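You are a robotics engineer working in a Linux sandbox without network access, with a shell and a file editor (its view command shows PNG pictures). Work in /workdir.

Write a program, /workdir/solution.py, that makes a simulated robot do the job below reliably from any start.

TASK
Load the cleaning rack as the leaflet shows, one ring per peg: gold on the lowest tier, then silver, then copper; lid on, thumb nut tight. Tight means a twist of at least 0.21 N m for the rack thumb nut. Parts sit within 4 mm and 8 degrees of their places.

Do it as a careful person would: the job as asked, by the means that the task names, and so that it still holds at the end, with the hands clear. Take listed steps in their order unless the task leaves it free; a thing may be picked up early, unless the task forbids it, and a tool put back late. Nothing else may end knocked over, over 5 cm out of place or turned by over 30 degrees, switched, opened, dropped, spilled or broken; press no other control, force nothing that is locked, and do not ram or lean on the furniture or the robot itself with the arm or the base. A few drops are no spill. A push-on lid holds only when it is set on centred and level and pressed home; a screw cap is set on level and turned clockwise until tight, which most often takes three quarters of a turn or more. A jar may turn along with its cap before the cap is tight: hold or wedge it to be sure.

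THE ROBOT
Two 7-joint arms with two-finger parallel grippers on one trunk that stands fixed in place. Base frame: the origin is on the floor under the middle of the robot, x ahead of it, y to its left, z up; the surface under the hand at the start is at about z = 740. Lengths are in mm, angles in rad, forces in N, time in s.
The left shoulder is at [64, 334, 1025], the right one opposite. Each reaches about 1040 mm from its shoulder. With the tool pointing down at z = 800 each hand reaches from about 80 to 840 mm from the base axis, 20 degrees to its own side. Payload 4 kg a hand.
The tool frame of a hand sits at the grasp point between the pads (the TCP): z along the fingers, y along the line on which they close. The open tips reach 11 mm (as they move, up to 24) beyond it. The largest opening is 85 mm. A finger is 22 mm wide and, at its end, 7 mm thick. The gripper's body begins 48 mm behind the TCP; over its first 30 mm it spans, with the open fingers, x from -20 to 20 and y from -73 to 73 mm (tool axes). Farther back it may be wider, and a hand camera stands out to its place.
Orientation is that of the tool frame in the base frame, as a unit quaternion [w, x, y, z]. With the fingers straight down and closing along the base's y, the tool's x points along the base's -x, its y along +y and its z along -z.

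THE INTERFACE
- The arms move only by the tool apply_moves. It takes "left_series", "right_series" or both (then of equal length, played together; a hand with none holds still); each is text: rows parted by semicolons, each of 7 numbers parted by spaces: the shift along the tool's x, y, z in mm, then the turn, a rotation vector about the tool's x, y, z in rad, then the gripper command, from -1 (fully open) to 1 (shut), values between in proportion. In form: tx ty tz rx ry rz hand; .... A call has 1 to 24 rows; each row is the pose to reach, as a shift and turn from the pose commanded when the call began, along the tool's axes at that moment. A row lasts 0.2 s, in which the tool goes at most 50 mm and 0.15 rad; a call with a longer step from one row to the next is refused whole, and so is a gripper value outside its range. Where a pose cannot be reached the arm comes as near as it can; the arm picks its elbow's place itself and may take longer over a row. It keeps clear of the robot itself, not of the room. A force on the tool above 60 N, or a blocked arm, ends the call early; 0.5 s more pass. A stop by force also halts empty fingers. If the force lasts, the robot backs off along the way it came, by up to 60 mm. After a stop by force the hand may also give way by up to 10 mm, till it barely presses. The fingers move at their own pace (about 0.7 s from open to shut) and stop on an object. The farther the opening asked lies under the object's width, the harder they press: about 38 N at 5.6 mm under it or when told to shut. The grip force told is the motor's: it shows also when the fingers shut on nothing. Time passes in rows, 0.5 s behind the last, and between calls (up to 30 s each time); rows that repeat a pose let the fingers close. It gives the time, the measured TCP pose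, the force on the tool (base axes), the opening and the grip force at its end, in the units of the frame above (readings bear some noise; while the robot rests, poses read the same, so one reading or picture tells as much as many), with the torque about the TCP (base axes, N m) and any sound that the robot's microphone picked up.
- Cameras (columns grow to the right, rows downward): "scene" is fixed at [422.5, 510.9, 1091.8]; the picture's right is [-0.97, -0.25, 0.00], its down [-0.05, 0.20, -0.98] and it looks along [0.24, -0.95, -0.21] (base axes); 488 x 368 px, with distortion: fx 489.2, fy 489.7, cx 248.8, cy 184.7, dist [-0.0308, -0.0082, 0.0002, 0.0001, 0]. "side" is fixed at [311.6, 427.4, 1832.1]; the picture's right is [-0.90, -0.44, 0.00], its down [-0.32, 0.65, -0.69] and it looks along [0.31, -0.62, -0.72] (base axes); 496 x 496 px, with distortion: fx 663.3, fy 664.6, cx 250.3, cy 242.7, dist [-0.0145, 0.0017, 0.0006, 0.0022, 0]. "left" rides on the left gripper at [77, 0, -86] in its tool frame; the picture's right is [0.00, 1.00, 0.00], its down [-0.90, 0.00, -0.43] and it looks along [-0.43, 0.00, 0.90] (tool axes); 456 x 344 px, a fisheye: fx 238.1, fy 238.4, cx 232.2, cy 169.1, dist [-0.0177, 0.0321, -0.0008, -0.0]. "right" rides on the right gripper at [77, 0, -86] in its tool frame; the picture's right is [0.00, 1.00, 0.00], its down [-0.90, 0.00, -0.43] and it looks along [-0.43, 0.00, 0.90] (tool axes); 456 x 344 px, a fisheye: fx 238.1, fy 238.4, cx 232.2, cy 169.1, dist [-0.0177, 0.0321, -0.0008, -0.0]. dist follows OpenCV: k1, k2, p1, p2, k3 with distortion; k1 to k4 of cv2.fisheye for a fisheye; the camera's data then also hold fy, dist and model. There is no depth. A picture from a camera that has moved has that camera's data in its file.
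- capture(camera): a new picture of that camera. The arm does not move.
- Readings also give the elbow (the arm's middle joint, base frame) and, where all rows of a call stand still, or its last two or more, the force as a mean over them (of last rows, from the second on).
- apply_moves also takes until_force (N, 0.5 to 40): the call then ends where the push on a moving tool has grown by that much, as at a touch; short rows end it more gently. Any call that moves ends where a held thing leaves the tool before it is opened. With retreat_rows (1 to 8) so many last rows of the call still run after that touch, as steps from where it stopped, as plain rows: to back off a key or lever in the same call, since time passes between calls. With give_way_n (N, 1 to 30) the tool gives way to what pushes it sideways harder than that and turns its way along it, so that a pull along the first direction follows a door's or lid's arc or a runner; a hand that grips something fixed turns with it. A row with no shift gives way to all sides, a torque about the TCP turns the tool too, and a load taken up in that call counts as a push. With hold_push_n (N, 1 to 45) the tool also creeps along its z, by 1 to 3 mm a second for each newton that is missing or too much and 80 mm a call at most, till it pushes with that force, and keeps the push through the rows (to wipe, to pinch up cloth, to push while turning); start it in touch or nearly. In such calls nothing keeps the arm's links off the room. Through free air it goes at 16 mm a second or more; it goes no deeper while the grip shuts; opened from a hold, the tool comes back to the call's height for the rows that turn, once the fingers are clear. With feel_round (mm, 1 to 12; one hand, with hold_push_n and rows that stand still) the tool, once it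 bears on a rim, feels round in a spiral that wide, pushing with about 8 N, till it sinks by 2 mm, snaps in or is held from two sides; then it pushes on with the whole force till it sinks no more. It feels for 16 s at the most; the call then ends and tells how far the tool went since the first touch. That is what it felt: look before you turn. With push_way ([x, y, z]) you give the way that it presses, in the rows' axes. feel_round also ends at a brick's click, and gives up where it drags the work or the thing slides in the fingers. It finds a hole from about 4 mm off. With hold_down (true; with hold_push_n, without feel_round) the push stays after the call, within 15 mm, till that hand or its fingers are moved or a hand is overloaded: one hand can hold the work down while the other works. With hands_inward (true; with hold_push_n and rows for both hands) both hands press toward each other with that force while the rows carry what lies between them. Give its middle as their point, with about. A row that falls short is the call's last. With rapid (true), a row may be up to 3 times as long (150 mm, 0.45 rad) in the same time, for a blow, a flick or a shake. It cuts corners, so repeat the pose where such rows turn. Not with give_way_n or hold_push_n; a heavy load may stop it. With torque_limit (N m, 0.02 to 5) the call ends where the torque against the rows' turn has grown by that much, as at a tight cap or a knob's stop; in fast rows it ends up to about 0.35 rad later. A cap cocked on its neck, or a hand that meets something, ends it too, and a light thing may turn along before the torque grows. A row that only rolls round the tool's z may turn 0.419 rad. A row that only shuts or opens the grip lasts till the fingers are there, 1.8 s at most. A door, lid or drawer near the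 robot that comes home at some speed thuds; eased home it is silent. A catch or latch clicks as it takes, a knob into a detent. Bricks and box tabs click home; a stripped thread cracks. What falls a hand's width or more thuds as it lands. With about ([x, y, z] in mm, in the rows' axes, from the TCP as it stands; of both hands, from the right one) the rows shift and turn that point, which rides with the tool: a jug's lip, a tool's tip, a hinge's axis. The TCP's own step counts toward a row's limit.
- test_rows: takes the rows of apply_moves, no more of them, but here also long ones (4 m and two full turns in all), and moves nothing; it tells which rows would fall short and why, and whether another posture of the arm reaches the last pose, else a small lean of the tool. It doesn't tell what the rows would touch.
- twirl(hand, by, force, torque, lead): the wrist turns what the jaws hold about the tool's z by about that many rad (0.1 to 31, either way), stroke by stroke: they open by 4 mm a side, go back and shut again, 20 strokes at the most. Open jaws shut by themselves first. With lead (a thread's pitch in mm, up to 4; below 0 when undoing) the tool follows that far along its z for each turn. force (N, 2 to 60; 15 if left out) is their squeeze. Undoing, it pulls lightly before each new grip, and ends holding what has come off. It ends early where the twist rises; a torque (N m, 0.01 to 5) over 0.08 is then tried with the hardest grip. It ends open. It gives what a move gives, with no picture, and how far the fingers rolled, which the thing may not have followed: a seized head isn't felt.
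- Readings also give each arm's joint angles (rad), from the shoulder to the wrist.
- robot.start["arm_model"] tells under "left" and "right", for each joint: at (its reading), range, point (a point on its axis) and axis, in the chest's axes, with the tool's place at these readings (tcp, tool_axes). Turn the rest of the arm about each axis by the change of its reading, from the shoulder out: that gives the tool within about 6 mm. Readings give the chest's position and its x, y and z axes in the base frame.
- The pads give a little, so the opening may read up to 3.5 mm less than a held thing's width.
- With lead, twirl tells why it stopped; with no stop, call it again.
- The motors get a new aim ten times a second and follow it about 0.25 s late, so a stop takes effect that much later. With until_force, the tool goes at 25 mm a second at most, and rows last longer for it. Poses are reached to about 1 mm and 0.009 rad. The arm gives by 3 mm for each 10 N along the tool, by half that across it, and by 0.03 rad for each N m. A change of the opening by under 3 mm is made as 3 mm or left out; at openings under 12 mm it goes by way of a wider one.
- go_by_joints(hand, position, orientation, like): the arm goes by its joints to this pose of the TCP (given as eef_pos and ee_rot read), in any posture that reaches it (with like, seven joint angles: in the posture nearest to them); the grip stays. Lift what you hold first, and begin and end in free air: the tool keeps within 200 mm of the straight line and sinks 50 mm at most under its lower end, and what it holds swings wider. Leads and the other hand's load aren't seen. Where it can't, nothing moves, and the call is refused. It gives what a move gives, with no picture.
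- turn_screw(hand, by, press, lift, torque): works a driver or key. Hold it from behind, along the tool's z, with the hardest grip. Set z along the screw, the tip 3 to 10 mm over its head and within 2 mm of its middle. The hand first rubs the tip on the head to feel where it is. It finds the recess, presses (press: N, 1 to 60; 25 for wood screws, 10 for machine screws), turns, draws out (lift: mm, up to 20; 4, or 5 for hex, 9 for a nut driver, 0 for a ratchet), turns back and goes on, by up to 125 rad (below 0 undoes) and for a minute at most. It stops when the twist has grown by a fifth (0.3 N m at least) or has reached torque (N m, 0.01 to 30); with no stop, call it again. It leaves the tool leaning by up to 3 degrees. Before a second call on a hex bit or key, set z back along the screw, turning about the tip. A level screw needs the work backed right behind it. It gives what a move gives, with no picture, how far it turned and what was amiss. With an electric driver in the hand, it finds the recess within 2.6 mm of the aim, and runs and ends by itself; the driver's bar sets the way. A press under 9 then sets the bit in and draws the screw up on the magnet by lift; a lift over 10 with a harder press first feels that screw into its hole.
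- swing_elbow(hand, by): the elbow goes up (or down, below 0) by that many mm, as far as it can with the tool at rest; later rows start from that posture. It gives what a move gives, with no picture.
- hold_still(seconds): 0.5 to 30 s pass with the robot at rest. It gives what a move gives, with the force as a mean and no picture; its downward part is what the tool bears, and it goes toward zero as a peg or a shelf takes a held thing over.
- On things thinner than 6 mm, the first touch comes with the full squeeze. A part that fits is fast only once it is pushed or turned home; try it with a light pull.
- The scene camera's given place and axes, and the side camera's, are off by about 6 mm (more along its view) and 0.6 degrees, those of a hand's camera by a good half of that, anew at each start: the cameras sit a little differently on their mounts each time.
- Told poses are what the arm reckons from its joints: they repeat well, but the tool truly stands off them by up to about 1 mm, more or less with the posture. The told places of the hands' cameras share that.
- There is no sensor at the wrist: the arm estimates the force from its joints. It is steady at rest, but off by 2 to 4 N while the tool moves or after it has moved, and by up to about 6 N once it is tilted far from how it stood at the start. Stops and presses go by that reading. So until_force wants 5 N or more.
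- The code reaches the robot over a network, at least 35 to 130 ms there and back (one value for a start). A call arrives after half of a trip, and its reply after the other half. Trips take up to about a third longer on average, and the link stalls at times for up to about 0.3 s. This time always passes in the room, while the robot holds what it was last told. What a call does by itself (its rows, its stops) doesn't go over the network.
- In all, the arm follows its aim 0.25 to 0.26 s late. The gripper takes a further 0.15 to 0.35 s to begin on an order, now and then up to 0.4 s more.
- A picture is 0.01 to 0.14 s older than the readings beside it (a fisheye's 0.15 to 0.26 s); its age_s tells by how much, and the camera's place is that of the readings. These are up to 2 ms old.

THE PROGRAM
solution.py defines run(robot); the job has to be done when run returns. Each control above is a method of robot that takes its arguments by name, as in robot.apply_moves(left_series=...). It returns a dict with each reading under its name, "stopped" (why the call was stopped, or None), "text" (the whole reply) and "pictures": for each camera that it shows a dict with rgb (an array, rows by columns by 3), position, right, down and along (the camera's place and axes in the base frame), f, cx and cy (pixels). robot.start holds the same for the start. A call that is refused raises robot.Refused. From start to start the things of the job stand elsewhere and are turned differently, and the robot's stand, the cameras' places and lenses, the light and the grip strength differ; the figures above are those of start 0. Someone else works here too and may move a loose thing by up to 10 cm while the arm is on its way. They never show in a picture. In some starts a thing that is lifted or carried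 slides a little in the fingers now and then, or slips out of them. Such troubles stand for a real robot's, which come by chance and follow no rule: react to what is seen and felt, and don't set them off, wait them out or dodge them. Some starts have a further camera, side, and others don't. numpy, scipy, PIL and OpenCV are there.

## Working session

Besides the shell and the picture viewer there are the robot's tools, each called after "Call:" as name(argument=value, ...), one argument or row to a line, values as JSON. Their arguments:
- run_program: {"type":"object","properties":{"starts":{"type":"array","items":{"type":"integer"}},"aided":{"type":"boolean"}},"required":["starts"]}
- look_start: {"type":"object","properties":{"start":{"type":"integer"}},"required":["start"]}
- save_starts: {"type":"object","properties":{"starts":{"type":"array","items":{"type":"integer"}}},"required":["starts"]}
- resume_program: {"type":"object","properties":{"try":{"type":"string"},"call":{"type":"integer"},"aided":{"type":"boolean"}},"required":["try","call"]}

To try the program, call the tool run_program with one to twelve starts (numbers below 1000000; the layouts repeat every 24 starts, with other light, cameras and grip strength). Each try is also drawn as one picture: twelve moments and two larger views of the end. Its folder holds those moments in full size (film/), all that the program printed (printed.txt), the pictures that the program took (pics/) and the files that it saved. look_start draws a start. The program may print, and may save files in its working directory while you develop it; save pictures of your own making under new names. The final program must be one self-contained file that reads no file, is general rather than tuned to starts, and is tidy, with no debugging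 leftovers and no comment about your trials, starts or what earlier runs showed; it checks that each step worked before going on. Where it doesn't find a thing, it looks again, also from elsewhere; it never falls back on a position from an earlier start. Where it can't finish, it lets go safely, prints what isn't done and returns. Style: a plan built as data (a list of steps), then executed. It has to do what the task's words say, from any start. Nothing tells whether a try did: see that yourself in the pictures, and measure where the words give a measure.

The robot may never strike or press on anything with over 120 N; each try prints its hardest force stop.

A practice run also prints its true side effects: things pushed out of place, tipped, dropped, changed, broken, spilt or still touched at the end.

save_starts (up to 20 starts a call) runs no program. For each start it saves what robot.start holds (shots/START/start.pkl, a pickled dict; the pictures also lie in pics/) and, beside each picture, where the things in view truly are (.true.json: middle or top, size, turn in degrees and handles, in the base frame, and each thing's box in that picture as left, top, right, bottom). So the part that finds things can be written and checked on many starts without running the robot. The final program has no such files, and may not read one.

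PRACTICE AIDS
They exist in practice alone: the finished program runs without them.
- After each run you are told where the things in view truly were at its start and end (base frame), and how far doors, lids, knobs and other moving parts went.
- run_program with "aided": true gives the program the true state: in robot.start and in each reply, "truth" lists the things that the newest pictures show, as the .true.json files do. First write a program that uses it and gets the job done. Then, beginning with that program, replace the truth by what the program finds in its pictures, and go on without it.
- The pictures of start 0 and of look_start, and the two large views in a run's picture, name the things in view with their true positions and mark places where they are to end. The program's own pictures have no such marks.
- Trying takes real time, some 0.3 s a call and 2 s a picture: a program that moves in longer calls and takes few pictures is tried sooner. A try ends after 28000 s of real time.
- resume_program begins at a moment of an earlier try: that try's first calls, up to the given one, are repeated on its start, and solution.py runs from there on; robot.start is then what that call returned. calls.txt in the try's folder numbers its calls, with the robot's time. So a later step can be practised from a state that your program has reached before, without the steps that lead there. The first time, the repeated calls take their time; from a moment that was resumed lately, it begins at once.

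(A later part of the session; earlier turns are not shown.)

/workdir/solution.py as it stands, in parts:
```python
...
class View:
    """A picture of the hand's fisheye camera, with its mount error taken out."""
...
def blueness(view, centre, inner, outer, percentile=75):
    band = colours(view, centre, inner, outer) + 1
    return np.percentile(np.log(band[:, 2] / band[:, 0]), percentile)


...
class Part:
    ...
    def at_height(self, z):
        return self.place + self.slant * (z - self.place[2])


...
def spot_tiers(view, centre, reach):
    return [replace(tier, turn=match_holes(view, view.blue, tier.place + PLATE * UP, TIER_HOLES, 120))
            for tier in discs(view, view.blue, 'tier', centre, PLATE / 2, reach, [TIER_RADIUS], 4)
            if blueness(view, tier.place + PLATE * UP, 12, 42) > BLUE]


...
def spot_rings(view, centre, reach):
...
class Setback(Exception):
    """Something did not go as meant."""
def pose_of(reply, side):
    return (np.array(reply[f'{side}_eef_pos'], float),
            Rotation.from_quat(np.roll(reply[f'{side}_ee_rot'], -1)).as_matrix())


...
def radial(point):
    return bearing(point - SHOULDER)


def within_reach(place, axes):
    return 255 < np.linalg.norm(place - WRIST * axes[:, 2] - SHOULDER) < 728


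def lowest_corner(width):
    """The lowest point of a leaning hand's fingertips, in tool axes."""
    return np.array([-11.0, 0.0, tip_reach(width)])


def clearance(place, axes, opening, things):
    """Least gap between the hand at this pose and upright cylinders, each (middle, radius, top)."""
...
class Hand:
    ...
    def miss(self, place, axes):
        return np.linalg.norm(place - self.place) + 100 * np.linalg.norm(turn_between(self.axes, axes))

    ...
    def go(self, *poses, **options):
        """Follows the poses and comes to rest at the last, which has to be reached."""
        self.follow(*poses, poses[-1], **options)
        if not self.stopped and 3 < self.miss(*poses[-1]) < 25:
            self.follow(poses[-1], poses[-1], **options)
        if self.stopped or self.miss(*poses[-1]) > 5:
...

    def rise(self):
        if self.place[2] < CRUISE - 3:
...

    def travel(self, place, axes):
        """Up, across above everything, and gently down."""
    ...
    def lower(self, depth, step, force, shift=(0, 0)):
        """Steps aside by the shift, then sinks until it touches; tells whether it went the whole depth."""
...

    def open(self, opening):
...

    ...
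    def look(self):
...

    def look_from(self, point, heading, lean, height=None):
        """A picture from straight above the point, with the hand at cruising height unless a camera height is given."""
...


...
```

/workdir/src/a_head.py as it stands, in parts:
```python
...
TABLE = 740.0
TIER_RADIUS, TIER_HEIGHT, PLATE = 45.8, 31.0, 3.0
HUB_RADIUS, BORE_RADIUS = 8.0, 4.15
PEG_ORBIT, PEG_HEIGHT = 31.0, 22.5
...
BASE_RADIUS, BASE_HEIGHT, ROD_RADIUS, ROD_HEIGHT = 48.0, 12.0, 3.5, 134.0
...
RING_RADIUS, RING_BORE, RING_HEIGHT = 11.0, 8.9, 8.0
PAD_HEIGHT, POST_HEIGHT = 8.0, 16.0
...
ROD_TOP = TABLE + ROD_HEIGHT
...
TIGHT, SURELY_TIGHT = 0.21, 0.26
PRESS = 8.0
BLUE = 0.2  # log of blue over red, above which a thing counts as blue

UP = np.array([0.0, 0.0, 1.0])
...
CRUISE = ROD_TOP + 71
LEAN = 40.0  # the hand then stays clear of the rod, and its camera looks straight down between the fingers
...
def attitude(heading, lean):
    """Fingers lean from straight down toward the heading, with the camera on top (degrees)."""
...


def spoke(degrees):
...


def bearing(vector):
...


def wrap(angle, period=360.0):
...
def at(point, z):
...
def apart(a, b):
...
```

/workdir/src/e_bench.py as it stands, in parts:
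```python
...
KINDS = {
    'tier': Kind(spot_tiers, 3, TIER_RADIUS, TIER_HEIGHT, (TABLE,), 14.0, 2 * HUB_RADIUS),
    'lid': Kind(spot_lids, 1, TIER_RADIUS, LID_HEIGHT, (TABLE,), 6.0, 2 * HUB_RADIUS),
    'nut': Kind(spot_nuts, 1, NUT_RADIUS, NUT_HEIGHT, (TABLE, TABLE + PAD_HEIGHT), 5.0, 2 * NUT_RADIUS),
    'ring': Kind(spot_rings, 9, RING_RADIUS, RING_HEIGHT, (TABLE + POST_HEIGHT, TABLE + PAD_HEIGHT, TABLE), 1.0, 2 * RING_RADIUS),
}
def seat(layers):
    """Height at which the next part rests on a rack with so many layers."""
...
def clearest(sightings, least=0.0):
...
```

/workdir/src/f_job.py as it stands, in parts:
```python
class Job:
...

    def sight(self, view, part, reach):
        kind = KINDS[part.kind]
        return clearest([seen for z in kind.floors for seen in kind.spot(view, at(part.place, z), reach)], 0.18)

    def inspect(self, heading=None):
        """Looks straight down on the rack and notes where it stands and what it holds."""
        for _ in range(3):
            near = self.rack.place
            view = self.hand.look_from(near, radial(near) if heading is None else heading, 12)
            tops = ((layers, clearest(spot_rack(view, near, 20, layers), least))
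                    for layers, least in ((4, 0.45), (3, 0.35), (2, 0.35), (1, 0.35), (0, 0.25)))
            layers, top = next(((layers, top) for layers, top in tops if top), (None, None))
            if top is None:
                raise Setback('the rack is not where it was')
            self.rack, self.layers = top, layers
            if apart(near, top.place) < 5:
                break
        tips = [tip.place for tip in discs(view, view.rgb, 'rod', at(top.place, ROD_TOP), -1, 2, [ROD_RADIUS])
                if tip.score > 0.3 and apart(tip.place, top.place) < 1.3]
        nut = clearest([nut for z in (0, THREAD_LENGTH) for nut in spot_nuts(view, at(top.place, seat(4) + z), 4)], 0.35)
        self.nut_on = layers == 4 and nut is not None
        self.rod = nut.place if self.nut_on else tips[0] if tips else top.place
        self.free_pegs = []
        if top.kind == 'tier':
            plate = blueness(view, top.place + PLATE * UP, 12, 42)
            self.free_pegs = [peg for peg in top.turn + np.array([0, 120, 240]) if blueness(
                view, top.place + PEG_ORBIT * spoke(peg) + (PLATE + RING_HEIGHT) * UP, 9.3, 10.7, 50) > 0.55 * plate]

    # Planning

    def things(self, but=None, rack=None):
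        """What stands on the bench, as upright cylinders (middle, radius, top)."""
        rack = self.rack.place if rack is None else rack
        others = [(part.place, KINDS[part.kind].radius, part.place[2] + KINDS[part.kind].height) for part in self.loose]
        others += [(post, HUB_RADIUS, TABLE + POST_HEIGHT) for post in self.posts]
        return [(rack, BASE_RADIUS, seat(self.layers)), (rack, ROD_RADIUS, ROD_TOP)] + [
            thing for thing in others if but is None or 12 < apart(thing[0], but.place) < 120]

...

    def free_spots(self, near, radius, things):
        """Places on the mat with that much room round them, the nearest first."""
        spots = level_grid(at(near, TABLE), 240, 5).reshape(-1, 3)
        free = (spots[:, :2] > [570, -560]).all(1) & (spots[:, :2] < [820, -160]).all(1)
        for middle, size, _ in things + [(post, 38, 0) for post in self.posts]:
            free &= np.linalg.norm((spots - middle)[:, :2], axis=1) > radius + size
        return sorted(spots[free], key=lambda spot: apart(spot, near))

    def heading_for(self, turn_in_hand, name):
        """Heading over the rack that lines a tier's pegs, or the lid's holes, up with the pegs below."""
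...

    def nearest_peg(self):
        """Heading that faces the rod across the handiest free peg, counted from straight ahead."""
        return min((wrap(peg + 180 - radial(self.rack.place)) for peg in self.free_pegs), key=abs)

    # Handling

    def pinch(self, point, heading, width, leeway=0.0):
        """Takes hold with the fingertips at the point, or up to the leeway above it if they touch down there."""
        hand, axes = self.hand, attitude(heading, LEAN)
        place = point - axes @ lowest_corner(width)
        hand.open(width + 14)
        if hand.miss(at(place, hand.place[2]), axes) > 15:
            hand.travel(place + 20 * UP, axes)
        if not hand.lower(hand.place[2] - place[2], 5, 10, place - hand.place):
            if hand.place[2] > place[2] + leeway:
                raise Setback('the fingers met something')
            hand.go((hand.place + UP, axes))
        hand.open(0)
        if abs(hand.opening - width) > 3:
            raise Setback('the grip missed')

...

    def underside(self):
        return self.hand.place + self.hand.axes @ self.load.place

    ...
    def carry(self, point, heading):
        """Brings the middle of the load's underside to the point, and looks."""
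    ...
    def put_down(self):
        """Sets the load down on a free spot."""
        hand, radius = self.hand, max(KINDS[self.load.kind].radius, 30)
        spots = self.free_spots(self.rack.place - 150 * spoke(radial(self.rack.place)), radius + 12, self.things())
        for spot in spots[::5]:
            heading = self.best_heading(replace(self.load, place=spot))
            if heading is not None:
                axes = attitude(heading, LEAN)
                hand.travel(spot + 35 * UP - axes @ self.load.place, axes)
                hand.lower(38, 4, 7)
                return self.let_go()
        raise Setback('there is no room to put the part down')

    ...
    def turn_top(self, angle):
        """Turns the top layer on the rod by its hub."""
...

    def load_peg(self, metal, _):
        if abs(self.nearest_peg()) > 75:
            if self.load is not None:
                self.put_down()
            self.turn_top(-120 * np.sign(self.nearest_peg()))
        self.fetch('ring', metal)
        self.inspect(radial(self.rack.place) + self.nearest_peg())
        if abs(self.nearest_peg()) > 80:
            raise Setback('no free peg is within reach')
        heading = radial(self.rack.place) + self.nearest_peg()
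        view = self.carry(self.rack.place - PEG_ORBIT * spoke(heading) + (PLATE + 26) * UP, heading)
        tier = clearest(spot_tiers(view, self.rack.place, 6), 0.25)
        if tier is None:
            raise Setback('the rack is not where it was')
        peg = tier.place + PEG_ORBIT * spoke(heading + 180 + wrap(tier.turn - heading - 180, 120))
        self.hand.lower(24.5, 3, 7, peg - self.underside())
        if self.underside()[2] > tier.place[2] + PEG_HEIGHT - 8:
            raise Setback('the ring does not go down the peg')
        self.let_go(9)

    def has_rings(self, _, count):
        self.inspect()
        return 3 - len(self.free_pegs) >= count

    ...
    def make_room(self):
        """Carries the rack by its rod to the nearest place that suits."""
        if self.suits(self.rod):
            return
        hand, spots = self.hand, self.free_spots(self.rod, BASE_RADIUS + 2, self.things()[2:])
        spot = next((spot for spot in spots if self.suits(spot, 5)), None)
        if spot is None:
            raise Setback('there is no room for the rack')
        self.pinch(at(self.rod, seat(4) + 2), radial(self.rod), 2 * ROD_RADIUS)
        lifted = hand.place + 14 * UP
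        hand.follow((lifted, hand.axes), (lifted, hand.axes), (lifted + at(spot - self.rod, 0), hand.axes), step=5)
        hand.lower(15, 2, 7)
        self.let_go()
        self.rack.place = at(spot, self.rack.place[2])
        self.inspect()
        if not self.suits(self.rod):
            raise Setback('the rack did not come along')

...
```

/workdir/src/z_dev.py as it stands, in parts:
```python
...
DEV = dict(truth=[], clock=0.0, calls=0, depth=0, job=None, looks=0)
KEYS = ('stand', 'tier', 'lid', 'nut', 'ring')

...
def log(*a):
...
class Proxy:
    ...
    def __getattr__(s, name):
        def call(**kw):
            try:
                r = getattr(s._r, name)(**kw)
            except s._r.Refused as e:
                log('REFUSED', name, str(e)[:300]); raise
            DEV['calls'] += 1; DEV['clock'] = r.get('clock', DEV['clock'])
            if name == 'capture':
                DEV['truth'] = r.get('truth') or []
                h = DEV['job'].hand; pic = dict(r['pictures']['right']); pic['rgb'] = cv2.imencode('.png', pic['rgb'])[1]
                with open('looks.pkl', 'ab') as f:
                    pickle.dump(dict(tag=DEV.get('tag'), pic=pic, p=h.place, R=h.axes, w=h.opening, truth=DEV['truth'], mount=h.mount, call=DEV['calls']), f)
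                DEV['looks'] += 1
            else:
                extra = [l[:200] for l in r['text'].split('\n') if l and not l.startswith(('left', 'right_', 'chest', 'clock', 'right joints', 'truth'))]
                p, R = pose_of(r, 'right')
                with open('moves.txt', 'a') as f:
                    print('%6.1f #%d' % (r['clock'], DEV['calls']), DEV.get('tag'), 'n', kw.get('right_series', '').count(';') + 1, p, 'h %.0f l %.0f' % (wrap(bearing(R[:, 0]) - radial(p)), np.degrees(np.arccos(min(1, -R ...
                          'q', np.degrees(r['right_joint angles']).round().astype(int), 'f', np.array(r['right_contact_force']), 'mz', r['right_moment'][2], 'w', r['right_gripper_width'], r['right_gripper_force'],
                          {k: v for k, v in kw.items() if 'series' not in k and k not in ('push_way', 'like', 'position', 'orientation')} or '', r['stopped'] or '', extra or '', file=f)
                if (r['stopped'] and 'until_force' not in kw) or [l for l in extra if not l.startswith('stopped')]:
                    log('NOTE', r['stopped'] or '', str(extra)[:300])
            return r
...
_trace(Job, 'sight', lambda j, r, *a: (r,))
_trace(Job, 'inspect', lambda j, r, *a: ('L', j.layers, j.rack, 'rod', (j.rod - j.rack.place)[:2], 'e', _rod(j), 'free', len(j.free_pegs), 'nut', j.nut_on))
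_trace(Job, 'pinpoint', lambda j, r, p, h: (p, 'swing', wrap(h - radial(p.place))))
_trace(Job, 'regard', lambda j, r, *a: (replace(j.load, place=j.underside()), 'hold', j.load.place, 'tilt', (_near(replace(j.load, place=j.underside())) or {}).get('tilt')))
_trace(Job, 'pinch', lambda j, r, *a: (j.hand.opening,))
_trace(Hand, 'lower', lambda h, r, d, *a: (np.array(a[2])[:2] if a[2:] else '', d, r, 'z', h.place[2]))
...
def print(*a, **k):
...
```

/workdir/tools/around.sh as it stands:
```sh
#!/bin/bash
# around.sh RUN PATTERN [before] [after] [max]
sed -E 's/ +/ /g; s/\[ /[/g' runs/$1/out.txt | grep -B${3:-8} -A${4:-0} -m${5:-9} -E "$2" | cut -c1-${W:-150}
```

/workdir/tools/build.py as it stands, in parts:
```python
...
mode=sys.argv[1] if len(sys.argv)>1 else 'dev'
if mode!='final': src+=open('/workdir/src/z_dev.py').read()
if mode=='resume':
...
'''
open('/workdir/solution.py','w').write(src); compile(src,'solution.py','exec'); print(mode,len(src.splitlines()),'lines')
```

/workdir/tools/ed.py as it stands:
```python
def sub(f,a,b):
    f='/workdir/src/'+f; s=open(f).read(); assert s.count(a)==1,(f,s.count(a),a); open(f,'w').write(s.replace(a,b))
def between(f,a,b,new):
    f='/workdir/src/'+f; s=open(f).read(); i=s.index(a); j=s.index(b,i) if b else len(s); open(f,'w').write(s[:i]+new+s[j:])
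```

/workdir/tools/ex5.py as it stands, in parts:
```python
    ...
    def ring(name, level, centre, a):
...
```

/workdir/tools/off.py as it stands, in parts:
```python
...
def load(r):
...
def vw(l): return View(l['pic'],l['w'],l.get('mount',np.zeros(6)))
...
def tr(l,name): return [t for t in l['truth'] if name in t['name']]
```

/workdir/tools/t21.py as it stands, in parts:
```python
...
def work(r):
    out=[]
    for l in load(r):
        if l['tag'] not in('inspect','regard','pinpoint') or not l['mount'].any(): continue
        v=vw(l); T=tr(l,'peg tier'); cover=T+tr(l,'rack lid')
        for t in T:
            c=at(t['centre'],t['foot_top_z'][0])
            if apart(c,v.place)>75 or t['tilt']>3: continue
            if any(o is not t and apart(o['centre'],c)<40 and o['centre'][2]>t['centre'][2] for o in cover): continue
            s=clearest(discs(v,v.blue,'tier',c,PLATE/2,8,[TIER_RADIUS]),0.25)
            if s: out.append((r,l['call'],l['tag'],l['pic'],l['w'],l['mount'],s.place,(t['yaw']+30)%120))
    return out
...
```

View /workdir/view/m.png

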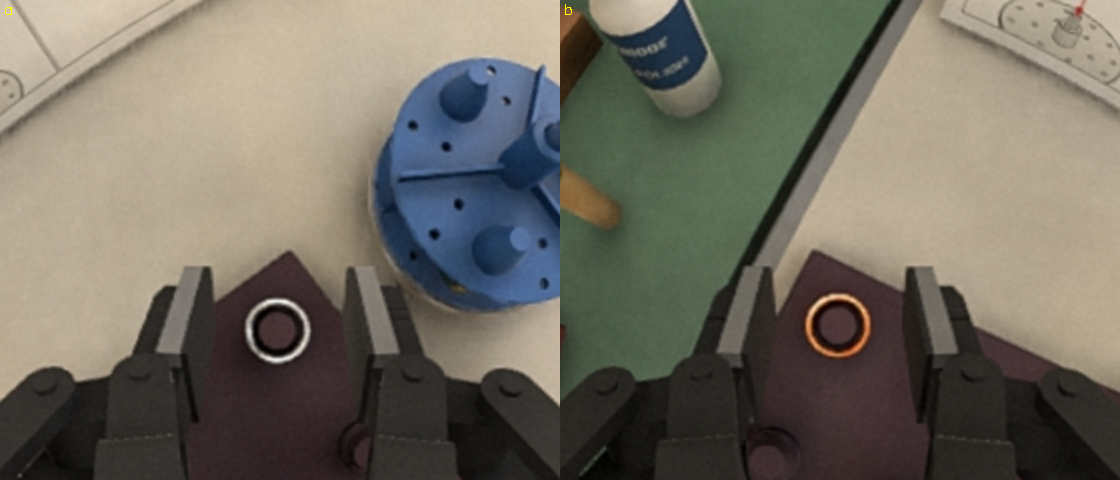

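```bash
cd /workdir; cp -r src /tmp/src_v29; python3 - <<'E'
exec(open('/workdir/tools/ed.py').read())
sub('e_bench.py',"(TABLE,), 6.0,","(TABLE,), 5.0,")
sub('e_bench.py',"PAD_HEIGHT), 5.0,","PAD_HEIGHT), 3.0,")
sub('e_bench.py',"TABLE), 1.0,","TABLE), -3.5,")
# floors of a part
sub('f_job.py','''    def sight(self, view, part, reach):
        kind = KINDS[part.kind]
        return clearest([seen for z in kind.floors for seen in kind.spot(view, at(part.place, z), reach)], 0.18)
''','''    def is_stray(self, part):
        """Whether the part has fallen onto the rack."""
        return apart(part.place, self.rack.place) < BASE_RADIUS

    def floors(self, part):
        return (self.rack.place[2] + PLATE,) if self.is_stray(part) else KINDS[part.kind].floors

    def sight(self, view, part, reach):
        spot = KINDS[part.kind].spot
        return clearest([seen for z in self.floors(part) for seen in spot(view, at(part.place, z), reach)], 0.18)
''')
between('f_job.py','''        self.free_pegs = []
        if top.kind''','    # Planning','''        self.free_pegs, self.loose = [], [part for part in self.loose if not self.is_stray(part)]
        if top.kind == 'tier':
            plate = top.place + PLATE * UP
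            self.free_pegs = [peg for peg in self.pegs() if blueness(
                view, peg + (PLATE + RING_HEIGHT) * UP, 9.3, 10.7, 50) > 0.55 * blueness(view, plate, 12, 42)]
            if self.free_pegs:
                self.loose += [ring for ring in spot_rings(view, plate, TIER_RADIUS - 3) if ring.score > 0.25
                               and min(apart(ring.place, peg) for peg in self.pegs()) > 4]

    def pegs(self):
        return list(self.rack.place + PEG_ORBIT * spoke(self.rack.turn + np.array([0, 120, 240])))

''')
between('f_job.py','    def things(','    def free_spots','''    def others(self):
        """What stands round the rack, as upright cylinders (middle, radius, top)."""
        parts = [(part.place, KINDS[part.kind].radius, part.place[2] + KINDS[part.kind].height) for part in self.loose]
        return parts + [(post, HUB_RADIUS, TABLE + POST_HEIGHT) for post in self.posts]

    def obstacles(self, part, rack):
        """What the hand has to keep clear of when it takes the part, with the rack at that place."""
        rod, top = (rack, ROD_RADIUS, ROD_TOP), seat(self.layers)
        if self.is_stray(part):
            return [rod, (rack, HUB_RADIUS, top)] + [(peg, HUB_RADIUS - 1, peg[2] + PEG_HEIGHT) for peg in self.pegs()]
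        return [rod, (rack, BASE_RADIUS, top)] + [thing for thing in self.others() if 12 < apart(thing[0], part.place) < 120]

    def best_heading(self, part, cost=lambda heading: 0.0, rack=None, least_gap=3, spread=SPREAD):
        """Heading from which the hand gets at the part most freely, or None."""
        kind, things, rated = KINDS[part.kind], self.obstacles(part, self.rack.place if rack is None else rack), []
        for swing in range(-75, 76, 5):
            heading = radial(part.place) + swing
            axes = attitude(heading, LEAN)
            place = part.place + max(kind.grip, 0) * UP - axes @ lowest_corner(kind.width)
            if within_reach(place, axes) and within_reach(at(place, CRUISE), axes):
                gap = clearance(place, axes, kind.width + spread, things)
                if gap > least_gap:
                    liking = min(gap, 18) * 3 / max(least_gap, 0.3) - (swing / 30 - 1.5 * np.sin(2 * self.attempt)) ** 2
                    rated.append((liking - cost(heading), heading))
        return max(rated)[1] if rated else None

''')
sub('f_job.py','''    def nearest_peg(self):
        """Heading that faces the rod across the handiest free peg, counted from straight ahead."""
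        return min((wrap(peg + 180 - radial(self.rack.place)) for peg in self.free_pegs), key=abs)
''','''    def swing_to(self, point):
        """Heading that faces the rod across the point, counted from straight ahead."""
        return wrap(bearing(self.rack.place - point) - radial(self.rack.place))

    def nearest_peg(self):
        return min(map(self.swing_to, self.free_pegs), key=abs)
''')
sub('a_head.py','PRESS = 8.0\n','PRESS = 8.0\nSPREAD = 14.0  # how much wider than a part the fingers open for it\n')
between('f_job.py','    def pinch(','    def underside','''    def pinch(self, point, heading, width, spread=SPREAD, leeway=0.0):
        """Takes hold with the fingertips at the point, or within the leeway above; tells whether they touched down."""
        hand, axes = self.hand, attitude(heading, LEAN)
        place = point - axes @ lowest_corner(width)
        hand.open(width + spread)
        if hand.miss(at(place, hand.place[2]), axes) > 15:
            hand.travel(place + 20 * UP, axes)
        touched = not hand.lower(hand.place[2] - place[2], 5, 10, place - hand.place)
        if touched:
            if hand.place[2] > place[2] + leeway:
                raise Setback('the fingers met something')
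            hand.go((hand.place + UP, axes))
        hand.open(0)
        if abs(hand.opening - width) > 3:
            raise Setback('the grip missed')
        return touched

    def let_go(self, spread=SPREAD):
        self.hand.open(min(self.hand.opening + spread, 85))
        self.load = None
        self.hand.rise()

    def pinpoint(self, part, heading):
        """Looks at a loose part from afar, then from just above it with the hand open; tells whether it is there."""
        hand, kind, axes, floors = self.hand, KINDS[part.kind], attitude(heading, LEAN), self.floors(part)
        hand.grip = 1 - 2 * (kind.width + SPREAD) / 85
        ahead = radial(part.place)
        first = part if self.is_stray(part) else self.sight(hand.look_from(part.place - 70 * spoke(ahead), ahead, 25), part, 20)
        if first is None and part.score > 0.5:
            raise Setback(f'the {part.kind} is not where it was')
        first = first or part
        hand.travel(at(first.place, floors[0] + max(kind.grip, 0) + 32) - axes @ lowest_corner(kind.width), axes)
        second = self.sight(hand.look(), first, 10)
        if second is None:
            return False
        z = second.place[2] + second.higher
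        z = next((floor for floor in floors if -3.5 < z - floor < 5), max(z, floors[-1]))
        part.place, part.turn, part.metal = second.at_height(z), second.turn, second.metal
        return True

    def fetch(self, name, metal=None):
        """Picks up a loose part, unless the hand holds one already; in a tight place the fingers open less."""
        if self.load is not None:
            return
        hand, kind, ahead = self.hand, KINDS[name], radial(self.rack.place)
        for part in sorted((part for part in self.loose if part.kind == name), key=lambda part: (
                not self.is_stray(part), part.metal != metal, apart(part.place, self.rack.place) if name == 'tier' else -part.score)):
            def twist(heading):
                return ((self.heading_for(part.turn - heading, name) - ahead) / 30) ** 2

            ways = ((self.best_heading(part, twist, least_gap=gap, spread=spread), spread) for gap, spread in ((3, SPREAD), (0, 6)))
            heading, spread = next((way for way in ways if way[0] is not None), (None, None))
            if heading is not None and self.pinpoint(part, heading) and part.metal == metal:
                underside = part.place
                if self.pinch(underside + kind.grip * UP, heading, kind.width, spread, PAD_HEIGHT + 5):
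                    underside = at(underside, (hand.place + hand.axes @ lowest_corner(kind.width))[2] - max(kind.grip, 1))
                self.loose.remove(part)
                self.load = replace(part, place=hand.axes.T @ (underside - hand.place), turn=part.turn - heading)
                return hand.rise()
        raise Setback(f'no {metal or "loose"} {name} can be taken')

''')
sub('f_job.py','radius + 12, self.things())','radius + 12,\n                                self.others() + [(self.rack.place, BASE_RADIUS, ROD_TOP)])')
sub('f_job.py','self.things()[2:])','self.others())')
between('f_job.py','    def load_peg(','    def has_rings','''    def bring_forward(self, swing):
        """Turns the top tier by a third if the hand would have to swing round that far."""
        if abs(swing) > 75:
            if self.load is not None:
                self.put_down()
            self.turn_top(-120 * np.sign(swing))

    def load_peg(self, metal, _):
        stray = clearest(filter(self.is_stray, self.loose))
        self.bring_forward(self.nearest_peg() if stray is None else self.swing_to(stray.place))
        self.fetch('ring', metal)
        self.inspect(radial(self.rack.place) + np.clip(self.nearest_peg(), -75, 75))
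        if abs(self.nearest_peg()) > 80:
            self.put_down()
            raise Setback('no free peg is within reach')
        heading = radial(self.rack.place) + self.nearest_peg()
        view = self.carry(self.rack.place - PEG_ORBIT * spoke(heading) + (PLATE + 28) * UP, heading)
        tier = clearest(spot_tiers(view, self.rack.place, 6), 0.25)
        if tier is None:
            raise Setback('the rack is not where it was')
        peg = tier.place + PEG_ORBIT * spoke(heading + 180 + wrap(tier.turn - heading - 180, 120))
        self.hand.lower(23, 3, 7, peg - self.underside())
        if self.underside()[2] > tier.place[2] + PEG_HEIGHT - 6:
            raise Setback('the ring does not go down the peg')
        self.let_go(9)

''')
# fault injection (development only)
sub('z_dev.py','''        def call(**kw):
            try:
                r = getattr(s._r, name)(**kw)
''','''        def call(**kw):
            try:
                j = DEV['job']
                if j is None or j.load is None: DEV['fate'] = None
                elif DEV.get('fate') is None: DEV['fate'] = RNG.uniform(0, 50) if RNG.random() < DROP.get(j.load.kind, 0) else 1e9
                rows = kw.get('right_series', '').split(';')
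                moving = name == 'apply_moves' and j.load is not None and any(float(x) for x in rows[-1].split()[:6]) and float(rows[-1].split()[6]) > 0.99
                if moving and DEV['fate'] < len(rows):
                    k = int(DEV['fate']) + 1; w = j.hand.opening
                    s._r.apply_moves(right_series=';'.join(rows[:k]))
                    s._r.apply_moves(right_series='0 0 0 0 0 0 %.3f' % (1 - 2 * (w + 5) / 85))
                    r = dict(s._r.apply_moves(right_series='0 0 0 0 0 0 1; 0 0 0 0 0 0 1')); r['stopped'] = 'INJECTED drop'; DEV['fate'] = 1e9
                    DEV['calls'] += 2; log('DROP', j.load.kind, 'at', pose_of(r, 'right')[0] + pose_of(r, 'right')[1] @ j.load.place - at(j.rack.place, 740), DEV.get('tag'))
                else:
                    if moving: DEV['fate'] -= len(rows)
                    r = getattr(s._r, name)(**kw)
''')
sub('z_dev.py',"KEYS = (","DROP = {}\nRNG = np.random.default_rng()\nKEYS = (")
sub('z_dev.py',"'free', len(j.free_pegs), 'nut', j.nut_on))","'free', len(j.free_pegs), 'nut', j.nut_on, *[('STRAY', p) for p in j.loose if j.is_stray(p)]))")
sub('z_dev.py',"lambda j, r, *a: (j.hand.opening,))","lambda j, r, *a: (j.hand.opening, 'touched' * r))")
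E
sed -i "s|^open('/workdir/solution.py','w')|import os\nif os.environ.get('DROP') and mode!='final': src+='DROP = dict(%s)\\\\n'%os.environ['DROP']\nopen('/workdir/solution.py','w')|" tools/build.py; DROP='ring=0.6' python3 tools/build.py; tail -3 solution.py
cat > tools/t24.py <<'E'
"""false strays in old inspect views"""
exec(open('tools/off.py').read())
D=pickle.load(open('/tmp/tiers.pkl','rb')); out=[]
for d in D:
    if d[2]!='inspect' or d[6][2]<745: continue
    v=View(d[3],d[4],d[5]); pegs=d[6]+PEG_ORBIT*spoke(d[7]+np.array([0,120,240]))
    for r in spot_rings(v,d[6]+PLATE*UP,TIER_RADIUS-3):
        out.append((min(apart(r.place,p) for p in pegs),r.score,d[0],d[1],apart(r.place,d[6])))
print(len(out),'on peg', np.percentile([o[1] for o in out if o[0]<4],[1,10,50]), 'max off', np.sort([o[0] for o in out if o[0]<4])[-3:])
print(sorted([(round(o[1],2),round(o[0]),round(o[4]),o[2],o[3]) for o in out if o[0]>=4])[-8:])
E
python3 tools/t24.py; W=300 python3 - <<'E'
exec(open('/workdir/tools/off.py').read())
for l in load('022_start1'):
    if l['tag']=='inspect' and 170<l['call']<260:
        v=vw(l); t=clearest(spot_tiers(v,np.array([731.3,-422.8,783.]),10)); pegs=t.place+PEG_ORBIT*spoke(t.turn+np.array([0,120,240]))
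        print(l['call'],[(round(min(apart(r.place,p) for p in pegs),1),round(r.score,2),r.metal) for r in spot_rings(v,t.place+PLATE*UP,42)])
E
```

```text
dev 1163 lines

RESUME = None
DROP = dict(ring=0.6)
2035 on peg [0.06 0.37 0.62] max off [3.79 3.86 3.95]
[(np.float64(0.13), 27, 35, '021_start21', 162), (np.float64(0.13), 27, 36, '021_start17', 92), (np.float64(0.14), 20, 35, '022_start8', 310), (np.float64(0.14), 25, 36, '021_start1', 95), (np.float64(0.14), 26, 36, '028_start2', 139), (np.float64(0.14), 27, 34, '021_start15', 290), (np.float64(0.15), 21, 35, '021_start15', 162), (np.float64(0.15), 27, 36, '022_start6', 80)]
179 [(17.8, np.float64(0.68), 'silver'), (17.5, np.float64(0.1), 'silver')]
190 [(17.7, np.float64(0.42), 'silver'), (16.1, np.float64(0.09), 'silver')]
199 [(20.4, np.float64(0.56), 'silver'), (3.2, np.float64(0.22), 'silver'), (18.9, np.float64(0.07), 'silver'), (16.9, np.float64(0.07), 'silver')]
210 [(3.8, np.float64(0.33), 'silver'), (20.0, np.float64(0.57), 'silver')]
218 [(20.5, np.float64(0.63), 'silver'), (1.2, np.float64(0.74), 'silver'), (3.3, np.float64(0.22), 'silver'), (16.6, np.float64(0.1), 'silver'), (23.8, np.float64(0.07), 'silver')]
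229 [(1.0, np.float64(0.77), 'silver'), (1.3, np.float64(0.58), 'silver'), (20.6, np.float64(0.45), 'silver'), (16.1, np.float64(0.07), 'silver')]
```

```bash
cd /workdir; python3 - <<'E'
exec(open('/workdir/tools/ed.py').read())
sub('f_job.py','for peg in self.pegs()) > 4]','for peg in self.pegs()) > 7]')
E
DROP='ring=0.5' python3 tools/build.py
```

```text
dev 1163 lines
```

Call:
run_program(
  starts=[22,1,16,5],
  aided=true,
)

```text
start 22: the program ran to its end; ended at 990 s after 516 calls; force stops 0; side effects: none; picture: runs/030_start22/film.png
truly, at the start (base frame, mm): cleaning rack stand middle [771.0, -347.0, 807.0], turned 54.0 degrees; peg tier middle [554.0, -510.0, 756.0], turned -104.0 degrees; plain gold ring middle [640.0, -128.0, 760.0], turned -90.0 degrees; plain gold ring middle [695.0, -232.0, 760.0], turned -90.0 degrees; plain gold ring middle [749.0, -181.0, 760.0], turned -86.0 degrees; peg tier middle [682.0, -507.0, 756.0], turned -80.0 degrees; plain silver ring middle [640.0, -180.0, 760.0], turned -90.0 degrees; plain silver ring middle [695.0, -127.0, 760.0], turned -85.0 degrees; plain silver ring middle [750.0, -232.0, 760.0], turned -90.0 degrees; peg tier middle [813.0, -519.0, 756.0], turned -35.0 degrees; plain copper ring middle [640.0, -232.0, 760.0], turned -90.0 degrees; plain copper ring middle [695.0, -181.0, 760.0], turned -87.0 degrees; plain copper ring middle [750.0, -128.0, 760.0], turned -90.0 degrees; rack lid middle [585.0, -378.0, 749.0], turned 150.0 degrees; rack thumb nut middle [532.0, -201.0, 749.0], turned -17.0 degrees; transformer cover middle [565.0, -670.0, 766.0], turned -90.0 degrees
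truly, at the end (base frame, mm): cleaning rack stand middle [741.0, -347.0, 807.0], turned 52.0 degrees; peg tier middle [741.0, -348.0, 829.0], turned 82.0 degrees; plain gold ring middle [726.0, -373.0, 759.0], turned -80.0 degrees; plain gold ring middle [773.0, -350.0, 759.0], turned 41.0 degrees; plain gold ring middle [727.0, -321.0, 759.0], turned 164.0 degrees; peg tier middle [741.0, -348.0, 798.0], turned 87.0 degrees; plain silver ring middle [727.0, -320.0, 790.0], turned 161.0 degrees; plain silver ring middle [772.0, -351.0, 790.0], turned 43.0 degrees; plain silver ring middle [724.0, -374.0, 790.0], turned -4.0 degrees; peg tier middle [741.0, -348.0, 767.0], turned 87.0 degrees; plain copper ring middle [772.0, -353.0, 821.0], turned 68.0 degrees; plain copper ring middle [730.0, -319.0, 821.0], turned -177.0 degrees; plain copper ring middle [722.0, -372.0, 821.0], turned -54.0 degrees; rack lid middle [741.0, -348.0, 853.0], turned 142.0 degrees; rack thumb nut middle [741.0, -347.0, 871.0], turned -66.0 degrees; transformer cover middle [565.0, -670.0, 766.0], turned -90.0 degrees
gold ring 2 on its peg: not yet (the ring does not go down the peg)
silver ring 2 on its peg: not yet (INJECTED drop)
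The rack is loaded and the nut took 0.32 N m.

start 1: the program ran to its end; ended at 1139 s after 612 calls; force stops 0; side effects: none; picture: runs/030_start1/film.png
truly, at the start (base frame, mm): cleaning rack stand middle [732.0, -424.0, 807.0], turned -86.0 degrees; peg tier middle [565.0, -580.0, 756.0], turned 45.0 degrees; plain gold ring middle [640.0, -228.0, 760.0], turned -90.0 degrees; plain gold ring middle [695.0, -332.0, 760.0], turned -90.0 degrees; plain gold ring middle [750.0, -280.0, 760.0], turned -90.0 degrees; peg tier middle [705.0, -595.0, 756.0], turned -65.0 degrees; plain silver ring middle [640.0, -280.0, 760.0], turned -90.0 degrees; plain silver ring middle [695.0, -228.0, 760.0], turned -90.0 degrees; plain silver ring middle [750.0, -332.0, 760.0], turned -90.0 degrees; peg tier middle [820.0, -595.0, 756.0], turned -40.0 degrees; plain copper ring middle [640.0, -332.0, 760.0], turned -90.0 degrees; plain copper ring middle [695.0, -280.0, 760.0], turned -90.0 degrees; plain copper ring middle [750.0, -228.0, 760.0], turned -90.0 degrees; rack lid middle [569.0, -430.0, 749.0], turned -94.0 degrees; rack thumb nut middle [832.0, -380.0, 749.0], turned -30.0 degrees; rouge bar middle [585.0, -115.0, 767.0], turned -96.0 degrees
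truly, at the end (base frame, mm): cleaning rack stand middle [741.0, -428.0, 807.0], turned -79.0 degrees; peg tier middle [741.0, -427.0, 829.0], turned -156.0 degrees; plain gold ring middle [726.0, -400.0, 759.0], turned 1.0 degrees; plain gold ring middle [774.0, -428.0, 759.0], turned 89.0 degrees; plain gold ring middle [727.0, -454.0, 759.0], turned -75.0 degrees; peg tier middle [742.0, -428.0, 767.0], turned 90.0 degrees; plain silver ring middle [727.0, -400.0, 790.0], turned -150.0 degrees; plain silver ring middle [725.0, -453.0, 790.0], turned -77.0 degrees; plain silver ring middle [773.0, -427.0, 790.0], turned 150.0 degrees; peg tier middle [742.0, -427.0, 798.0], turned 90.0 degrees; plain copper ring middle [723.0, -452.0, 821.0], turned -20.0 degrees; plain copper ring middle [729.0, -398.0, 821.0], turned -98.0 degrees; plain copper ring middle [772.0, -431.0, 821.0], turned 74.0 degrees; rack lid middle [742.0, -427.0, 853.0], turned -97.0 degrees; rack thumb nut middle [741.0, -428.0, 871.0], turned 10.0 degrees; rouge bar middle [585.0, -115.0, 767.0], turned -96.0 degrees
camera calibrated: not yet (the tier is not where it was)
gold ring 1 on its peg: not yet (INJECTED drop)
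gold ring 2 on its peg: not yet (INJECTED drop)
silver ring 1 on its peg: not yet (the ring does not go down the peg)
copper ring 2 on its peg: not yet (INJECTED drop)
copper ring 3 on its peg: not yet (INJECTED drop)
The rack is loaded and the nut took 0.27 N m.

start 16: the program ran to its end; ended at 1380 s after 721 calls; force stops 0; side effects: none; picture: runs/030_start16/film.png
truly, at the start (base frame, mm): cleaning rack stand middle [750.0, -380.0, 807.0], turned 131.0 degrees; peg tier middle [570.0, -593.0, 756.0], turned 13.0 degrees; plain gold ring middle [640.0, -178.0, 760.0], turned -90.0 degrees; plain gold ring middle [695.0, -282.0, 760.0], turned -90.0 degrees; plain gold ring middle [750.0, -230.0, 760.0], turned -90.0 degrees; peg tier middle [704.0, -528.0, 756.0], turned -70.0 degrees; plain silver ring middle [640.0, -230.0, 760.0], turned -90.0 degrees; plain silver ring middle [695.0, -178.0, 760.0], turned -90.0 degrees; plain silver ring middle [750.0, -282.0, 760.0], turned -90.0 degrees; peg tier middle [820.0, -545.0, 756.0], turned -40.0 degrees; plain copper ring middle [640.0, -282.0, 760.0], turned -90.0 degrees; plain copper ring middle [695.0, -230.0, 760.0], turned -90.0 degrees; plain copper ring middle [750.0, -178.0, 760.0], turned -90.0 degrees; rack lid middle [566.0, -438.0, 749.0], turned -129.0 degrees; rack thumb nut middle [542.0, -268.0, 749.0], turned 109.0 degrees; rouge bar middle [585.0, -65.0, 767.0], turned -96.0 degrees
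truly, at the end (base frame, mm): cleaning rack stand middle [745.0, -382.0, 807.0], turned 127.0 degrees; peg tier middle [745.0, -382.0, 829.0], turned -38.0 degrees; plain gold ring middle [725.0, -404.0, 759.0], turned 20.0 degrees; plain gold ring middle [776.0, -387.0, 759.0], turned 69.0 degrees; plain gold ring middle [736.0, -352.0, 759.0], turned 152.0 degrees; peg tier middle [746.0, -381.0, 767.0], turned -162.0 degrees; plain silver ring middle [727.0, -405.0, 790.0], turned 6.0 degrees; plain silver ring middle [733.0, -353.0, 790.0], turned 155.0 degrees; plain silver ring middle [776.0, -386.0, 790.0], turned 113.0 degrees; peg tier middle [745.0, -381.0, 798.0], turned -158.0 degrees; plain copper ring middle [734.0, -353.0, 821.0], turned 172.0 degrees; plain copper ring middle [777.0, -385.0, 821.0], turned 35.0 degrees; plain copper ring middle [726.0, -406.0, 821.0], turned -55.0 degrees; rack lid middle [746.0, -381.0, 853.0], turned -158.0 degrees; rack thumb nut middle [745.0, -382.0, 871.0], turned 48.0 degrees; rouge bar middle [585.0, -65.0, 767.0], turned -96.0 degrees
gold ring 2 on its peg: not yet (INJECTED drop)
gold ring 3 on its peg: not yet (INJECTED drop)
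gold ring 3 on its peg: not yet (INJECTED drop)
gold ring 3 on its peg: not yet (the ring does not go down the peg)
silver ring 1 on its peg: not yet (INJECTED drop)
silver ring 3 on its peg: not yet (the ring does not go down the peg)
thumb nut on the rod: not yet (no loose nut can be taken)
The rack is loaded and the nut took 0.32 N m.

start 5: the program ran to its end; ended at 1472 s after 849 calls; force stops 0; side effects: none; picture: runs/030_start5/film.png
truly, at the start (base frame, mm): cleaning rack stand middle [690.0, -449.0, 807.0], turned -7.0 degrees; peg tier middle [567.0, -646.0, 756.0], turned -51.0 degrees; plain gold ring middle [640.0, -228.0, 760.0], turned -90.0 degrees; plain gold ring middle [695.0, -332.0, 760.0], turned -90.0 degrees; plain gold ring middle [750.0, -280.0, 760.0], turned -90.0 degrees; peg tier middle [808.0, -469.0, 756.0], turned -90.0 degrees; plain silver ring middle [640.0, -280.0, 760.0], turned -90.0 degrees; plain silver ring middle [695.0, -228.0, 760.0], turned -90.0 degrees; plain silver ring middle [750.0, -332.0, 760.0], turned -90.0 degrees; peg tier middle [762.0, -648.0, 756.0], turned 20.0 degrees; plain copper ring middle [640.0, -332.0, 760.0], turned -90.0 degrees; plain copper ring middle [695.0, -279.0, 760.0], turned -88.0 degrees; plain copper ring middle [751.0, -228.0, 760.0], turned -87.0 degrees; rack lid middle [571.0, -448.0, 749.0], turned 6.0 degrees; rack thumb nut middle [566.0, -236.0, 749.0], turned 60.0 degrees; rouge bar middle [585.0, -115.0, 767.0], turned -96.0 degrees
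truly, at the end (base frame, mm): cleaning rack stand middle [694.0, -447.0, 807.0], turned -10.0 degrees; peg tier middle [694.0, -447.0, 829.0], turned 76.0 degrees; plain gold ring middle [724.0, -458.0, 759.0], turned 25.0 degrees; plain gold ring middle [690.0, -416.0, 759.0], turned -170.0 degrees; plain gold ring middle [669.0, -467.0, 759.0], turned -97.0 degrees; peg tier middle [694.0, -447.0, 767.0], turned 69.0 degrees; plain silver ring middle [685.0, -417.0, 790.0], turned 170.0 degrees; plain silver ring middle [724.0, -454.0, 790.0], turned -34.0 degrees; plain silver ring middle [673.0, -468.0, 790.0], turned -75.0 degrees; peg tier middle [694.0, -446.0, 798.0], turned -43.0 degrees; plain copper ring middle [686.0, -417.0, 821.0], turned -88.0 degrees; plain copper ring middle [673.0, -469.0, 821.0], turned -82.0 degrees; plain copper ring middle [725.0, -455.0, 821.0], turned 55.0 degrees; rack lid middle [694.0, -447.0, 853.0], turned 15.0 degrees; rack thumb nut middle [694.0, -447.0, 871.0], turned 1.0 degrees; rouge bar middle [585.0, -115.0, 767.0], turned -96.0 degrees
gold ring 1 on its peg: not yet (INJECTED drop)
gold ring 1 on its peg: not yet (INJECTED drop)
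silver ring 1 on its peg: not yet (INJECTED drop)
silver ring 2 on its peg: not yet (INJECTED drop)
silver ring 2 on its peg: not yet (INJECTED drop)
silver ring 2 on its peg: not yet (INJECTED drop)
silver ring 3 on its peg: not yet (the fingers met something)
silver ring 3 on its peg: not yet (the fingers met something)
silver ring 3 on its peg: not yet (the fingers met something)
silver ring 3 on its peg: not yet (INJECTED drop)
copper ring 3 on its peg: not yet (INJECTED drop)
The rack is loaded and the nut took 0.27 N m.
```

```bash
cd /workdir; for r in 22 1 16; do tools/around.sh 030_start$r "does not go down" 3 4 2 | cut -c1-160 | grep -v "unwind\|recover\|survey"; done; grep -h "DROP\|STRAY" runs/030_start{22,1,16,5}/out.txt | sed -E 's/ +/ /g; s/\[ /[/g; s/inspect.*STRAY/STRAY/' | cut -c1-100
```

```text
 196 #102 regard gold[753.7 -377.4 782.3] 1.18 h0.6 t-60 e[-1.3 -0.4 0.3] hold [-8.3 -0.7 21.9] tilt 0
 196 #104 DROP ring at [-16.2 -25. 40. ] load_peg
 199 #105 lower [-0.4 2.2] 23 False z 802.20
 199 #105 PRINT gold ring 2 on its peg: not yet (the ring does not go down the peg)
 226 #123 inspect L 1 tier[768.9 -349.1 752. ] 0.92 h0.0 t-0 e[-2.1 -2.1 0. ] rod [-0.1 0.3] e [-2.2 -1.8] free 1 nut False
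 510 #275 regard silver[723.4 -393. 813.6] 0.95 h-2.0 t67 e[0.4 1. -0.4] hold [-9.5 -0.9 21.1] tilt 0
 510 #277 DROP ring at [-11.5 28.4 74.1] load_peg
 514 #278 lower [-0. -1.6] 23 False z 836.30
 514 #278 PRINT silver ring 1 on its peg: not yet (the ring does not go down the peg)
 542 #296 inspect L 2 tier[735.4 -423.1 783. ] 0.87 h0.0 t112 e[0.4 0.9 0. ] rod [-0.4 -0.3] e [1. 0.7] free 2 nut False
 625 #321 regard gold[730.2 -402.6 782.4] 0.97 h-12.6 t-53 e[0.2 0.4 8.4] hold [-7.3 -0.9 22.6] tilt 1
 625 #323 DROP ring at [-18.7 -25.2 31.9] load_peg
 630 #324 lower [-0.9 -1.6] 23 False z 794.00
 630 #324 PRINT gold ring 3 on its peg: not yet (the ring does not go down the peg)
 657 #342 inspect L 1 tier[748.4 -379.9 752. ] 0.71 h3.1 t113 e[0.4 0.1 0. ] rod [-0.6 -0.1] e [-0.2 0.9] free 0 nut False
--
 872 #456 regard silver[724.9 -401.9 813.3] 1.05 h-3.7 t-56 e[-0.1 1.1 0.3] hold [-9.4 -1.2 26.8] tilt 1
 872 #458 DROP ring at [-16.4 -24.4 73.7] load_peg
 876 #459 lower [3.5 -2.7] 23 False z 840.40
 876 #459 PRINT silver ring 3 on its peg: not yet (the ring does not go down the peg)
 904 #477 inspect L 2 tier[745.3 -379.6 783. ] 0.95 h1.9 t116 e[-0.7 1.4 0. ] rod [-0.4 -0.4] e [-1.1 1. ] free 0 nut False
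 196 #104 DROP ring at [-16.2 -25. 40. ] load_peg
 386 #205 DROP ring at [-64.8 169.3 181.5] inspect
 180 #103 DROP ring at [-33.2 -35.5 181.8] load_peg
 266 #153 DROP ring at [-19. -24.8 183.1] load_peg
 510 #277 DROP ring at [-11.5 28.4 74.1] load_peg
 739 #400 DROP ring at [-18.3 -24.8 182.5] load_peg
 813 #443 DROP ring at [-35.1 98.2 182.4] inspect
 180 #97 DROP ring at [-110.4 202.8 83.4] load_peg
 373 #194 DROP ring at [-48.5 -12.2 182.1] inspect
 487 #253 DROP ring at [-53. -54.6 182. ] inspect
 625 #323 DROP ring at [-18.7 -25.2 31.9] load_peg
 715 #373 DROP ring at [-83.6 84.3 181.3] inspect
 872 #458 DROP ring at [-16.4 -24.4 73.7] load_peg
 149 #77 DROP ring at [4. 117.3 50. ] load_peg
 202 #110 DROP ring at [-10.7 29.2 42.4] load_peg
 262 #145 DROP ring at [-19.7 -24. 22.3] load_peg
 400 #211 DROP ring at [2.4 219.3 183.3] load_peg
 492 #263 DROP ring at [-18.6 55. 177.9] load_peg
 544 #295 DROP ring at [-11.8 34.9 182.3] load_peg
 594 #326 DROP ring at [-20. 60.5 178.1] inspect
 840 #467 DROP ring at [-27.8 -13.5 178.3] load_peg
 1048 #578 DROP ring at [-48.3 109.5 177.6] inspect
```

```bash
cd /workdir; cat > tools/t25.py <<'E'
"""where dropped things landed"""
exec(open('tools/off.py').read())
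import re
for r in sys.argv[1:]:
    L=load(r)
    for line in open(f'runs/{r}/out.txt'):
        if 'DROP' in line or 'left the tool' in line and 'PRINT' in line:
            c=int(line.split()[1][1:]); seen={}
            after=[l for l in L if l['call']>c][:7]
            s=[t for l in after for t in tr(l,'stand')]
            if not s: continue
            s=np.array(s[0]['centre'])
            for l in after:
                for t in l['truth']:
                    n=t['name']; z=t['foot_top_z'][0]; d=np.array(t['centre'])-s; rad=np.hypot(*d[:2])
                    if 'plain' in n and (t['tilt']>3 or not(abs(z-756)<.6 and rad>60 or abs(rad-31)<2.5 and min(abs(z-k) for k in(755,786,817))<1)) or n in('peg tier','rack lid','rack thumb nut') and (t['tilt']>3):
                        seen[n]='%s d%s r%.0f z%.0f tilt%.0f'%(n.split()[-2],d[:2].round(),rad,z,t['tilt'])
            print(r[4:],c,re.sub(' +',' ',line.split('DROP')[-1].strip())[:48],'->',list(seen.values()))
E
python3 tools/t25.py 030_start{22,1,16,5}; tools/around.sh 030_start5 "fingers met" 5 0 3 | cut -c1-140 | grep -v survey;  tools/around.sh 030_start1 "camera calibrated: not" 4 0 3 | cut -c1-140
```

```text
start22 104 ring at [-16.2 -25. 40. ] load_peg -> []
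start22 205 ring at [-64.8 169.3 181.5] inspect -> ['silver d[-42. 170.] r175 z748 tilt180']
start1 103 ring at [-33.2 -35.5 181.8] load_peg -> ['gold d[-167. -171.] r239 z740 tilt180']
start1 153 ring at [-19. -24.8 183.1] load_peg -> ['gold d[-167. -171.] r239 z740 tilt180']
start1 277 ring at [-11.5 28.4 74.1] load_peg -> ['gold d[-11.  29.] r31 z755 tilt180']
start1 400 ring at [-18.3 -24.8 182.5] load_peg -> ['gold d[-12.  29.] r31 z755 tilt180']
start1 443 ring at [-35.1 98.2 182.4] inspect -> ['gold d[-15.  27.] r31 z755 tilt180', 'copper d[-12. 100.] r101 z748 tilt180']
start16 97 ring at [-110.4 202.8 83.4] load_peg -> []
start16 194 ring at [-48.5 -12.2 182.1] inspect -> ['gold d[-105.  -73.] r128 z740 tilt0']
start16 253 ring at [-53. -54.6 182. ] inspect -> ['gold d[-61. -63.] r88 z740 tilt0']
start16 323 ring at [-18.7 -25.2 31.9] load_peg -> []
start16 373 ring at [-83.6 84.3 181.3] inspect -> ['silver d[-86.  81.] r118 z748 tilt0']
start16 458 ring at [-16.4 -24.4 73.7] load_peg -> []
start5 77 ring at [ 4. 117.3 50. ] load_peg -> []
start5 110 ring at [-10.7 29.2 42.4] load_peg -> []
start5 145 ring at [-19.7 -24. 22.3] load_peg -> ['gold d[-10.  32.] r34 z783 tilt0']
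start5 211 ring at [ 2.4 219.3 183.3] load_peg -> ['silver d[-32. 177.] r180 z748 tilt180']
start5 263 ring at [-18.6 55. 177.9] load_peg -> ['silver d[-3. 67.] r67 z740 tilt0']
start5 295 ring at [-11.8 34.9 182.3] load_peg -> ['silver d[-33.  46.] r57 z737 tilt132']
start5 326 ring at [-20. 60.5 178.1] inspect -> ['silver d[-45.  39.] r60 z740 tilt180']
start5 467 ring at [-27.8 -13.5 178.3] load_peg -> ['silver d[-27. -12.] r30 z786 tilt180']
start5 578 ring at [-48.3 109.5 177.6] inspect -> ['silver d[-19. -22.] r29 z786 tilt180', 'copper d[-33.  61.] r69 z740 tilt0']
 696 #377 turn_top
 698 #379 sight silver[647.8 -408.4 740. ] 0.54 h2.7 t0 e[0.8 0.6 0. ]
 707 #382 sight silver[648.1 -407.9 740. ] 0.38 h-6.0 t0 e[1.1 1.1 0. ]
 707 #382 pinpoint silver[648.1 -407.9 740. ] 0.23 h-29.1 t0 e[1.1 1.1 0. ] swing -74.16
 711 #384 lower [-0.2 0.6] 51.46 False z 801.90
 711 #384 PRINT silver ring 3 on its peg: not yet (the fingers met something)
--
 738 #402 inspect L 2 tier[693.6 -447.2 783. ] 0.91 h1.0 t104 e[1.6 0.8 0. ] rod [-0.4 0.1] e [1.3 0.9] free 1 nut False
 740 #404 sight silver[647.2 -408.1 740. ] 0.44 h-0.4 t0 e[0.2 0.9 0. ]
 748 #407 sight silver[647.7 -408.5 740. ] 0.36 h1.1 t0 e[0.7 0.5 0. ]
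 748 #407 pinpoint silver[647.7 -408.5 740. ] 0.71 h-16.0 t0 e[0.7 0.5 0. ] swing -35.73
 752 #409 lower [0.9 -0.9] 51.46 False z 794.20
 752 #409 PRINT silver ring 3 on its peg: not yet (the fingers met something)
--
 779 #427 inspect L 2 tier[692.5 -446.7 783. ] 0.93 h-0.0 t95 e[0.5 1.3 0. ] rod [0. 0.] e [0.5 1.3] free 1 nut False
 781 #429 sight silver[646.9 -408. 740. ] 0.55 h3.1 t0 e[-0.1 1. 0. ]
 789 #432 sight silver[648.3 -408. 740. ] 0.43 h-2.9 t0 e[1.3 1. 0. ]
 789 #432 pinpoint silver[648.3 -408. 740. ] 0.74 h-16.2 t0 e[1.3 1. 0. ] swing -25.88
 792 #434 lower [1.4 0.5] 51.16 False z 803.00
 792 #434 PRINT silver ring 3 on its peg: not yet (the fingers met something)
 27 #15 survey rack stand[732.7 -417.8 740. ] 0.94 h7.1 t0 e[0.7 6.2 0. ] ((tier, 823, -589, 1.60), (tier, 707, -589, 1.50), (tier, 567, -57
 27 #15 == camera calibrated
 31 #18 sight tier[566.7 -574.8 740. ] 0.94 h0.4 t75 e[1.7 5.2 0. ]
 39 #22 sight None
 39 #22 PRINT camera calibrated: not yet (the tier is not where it was)
```

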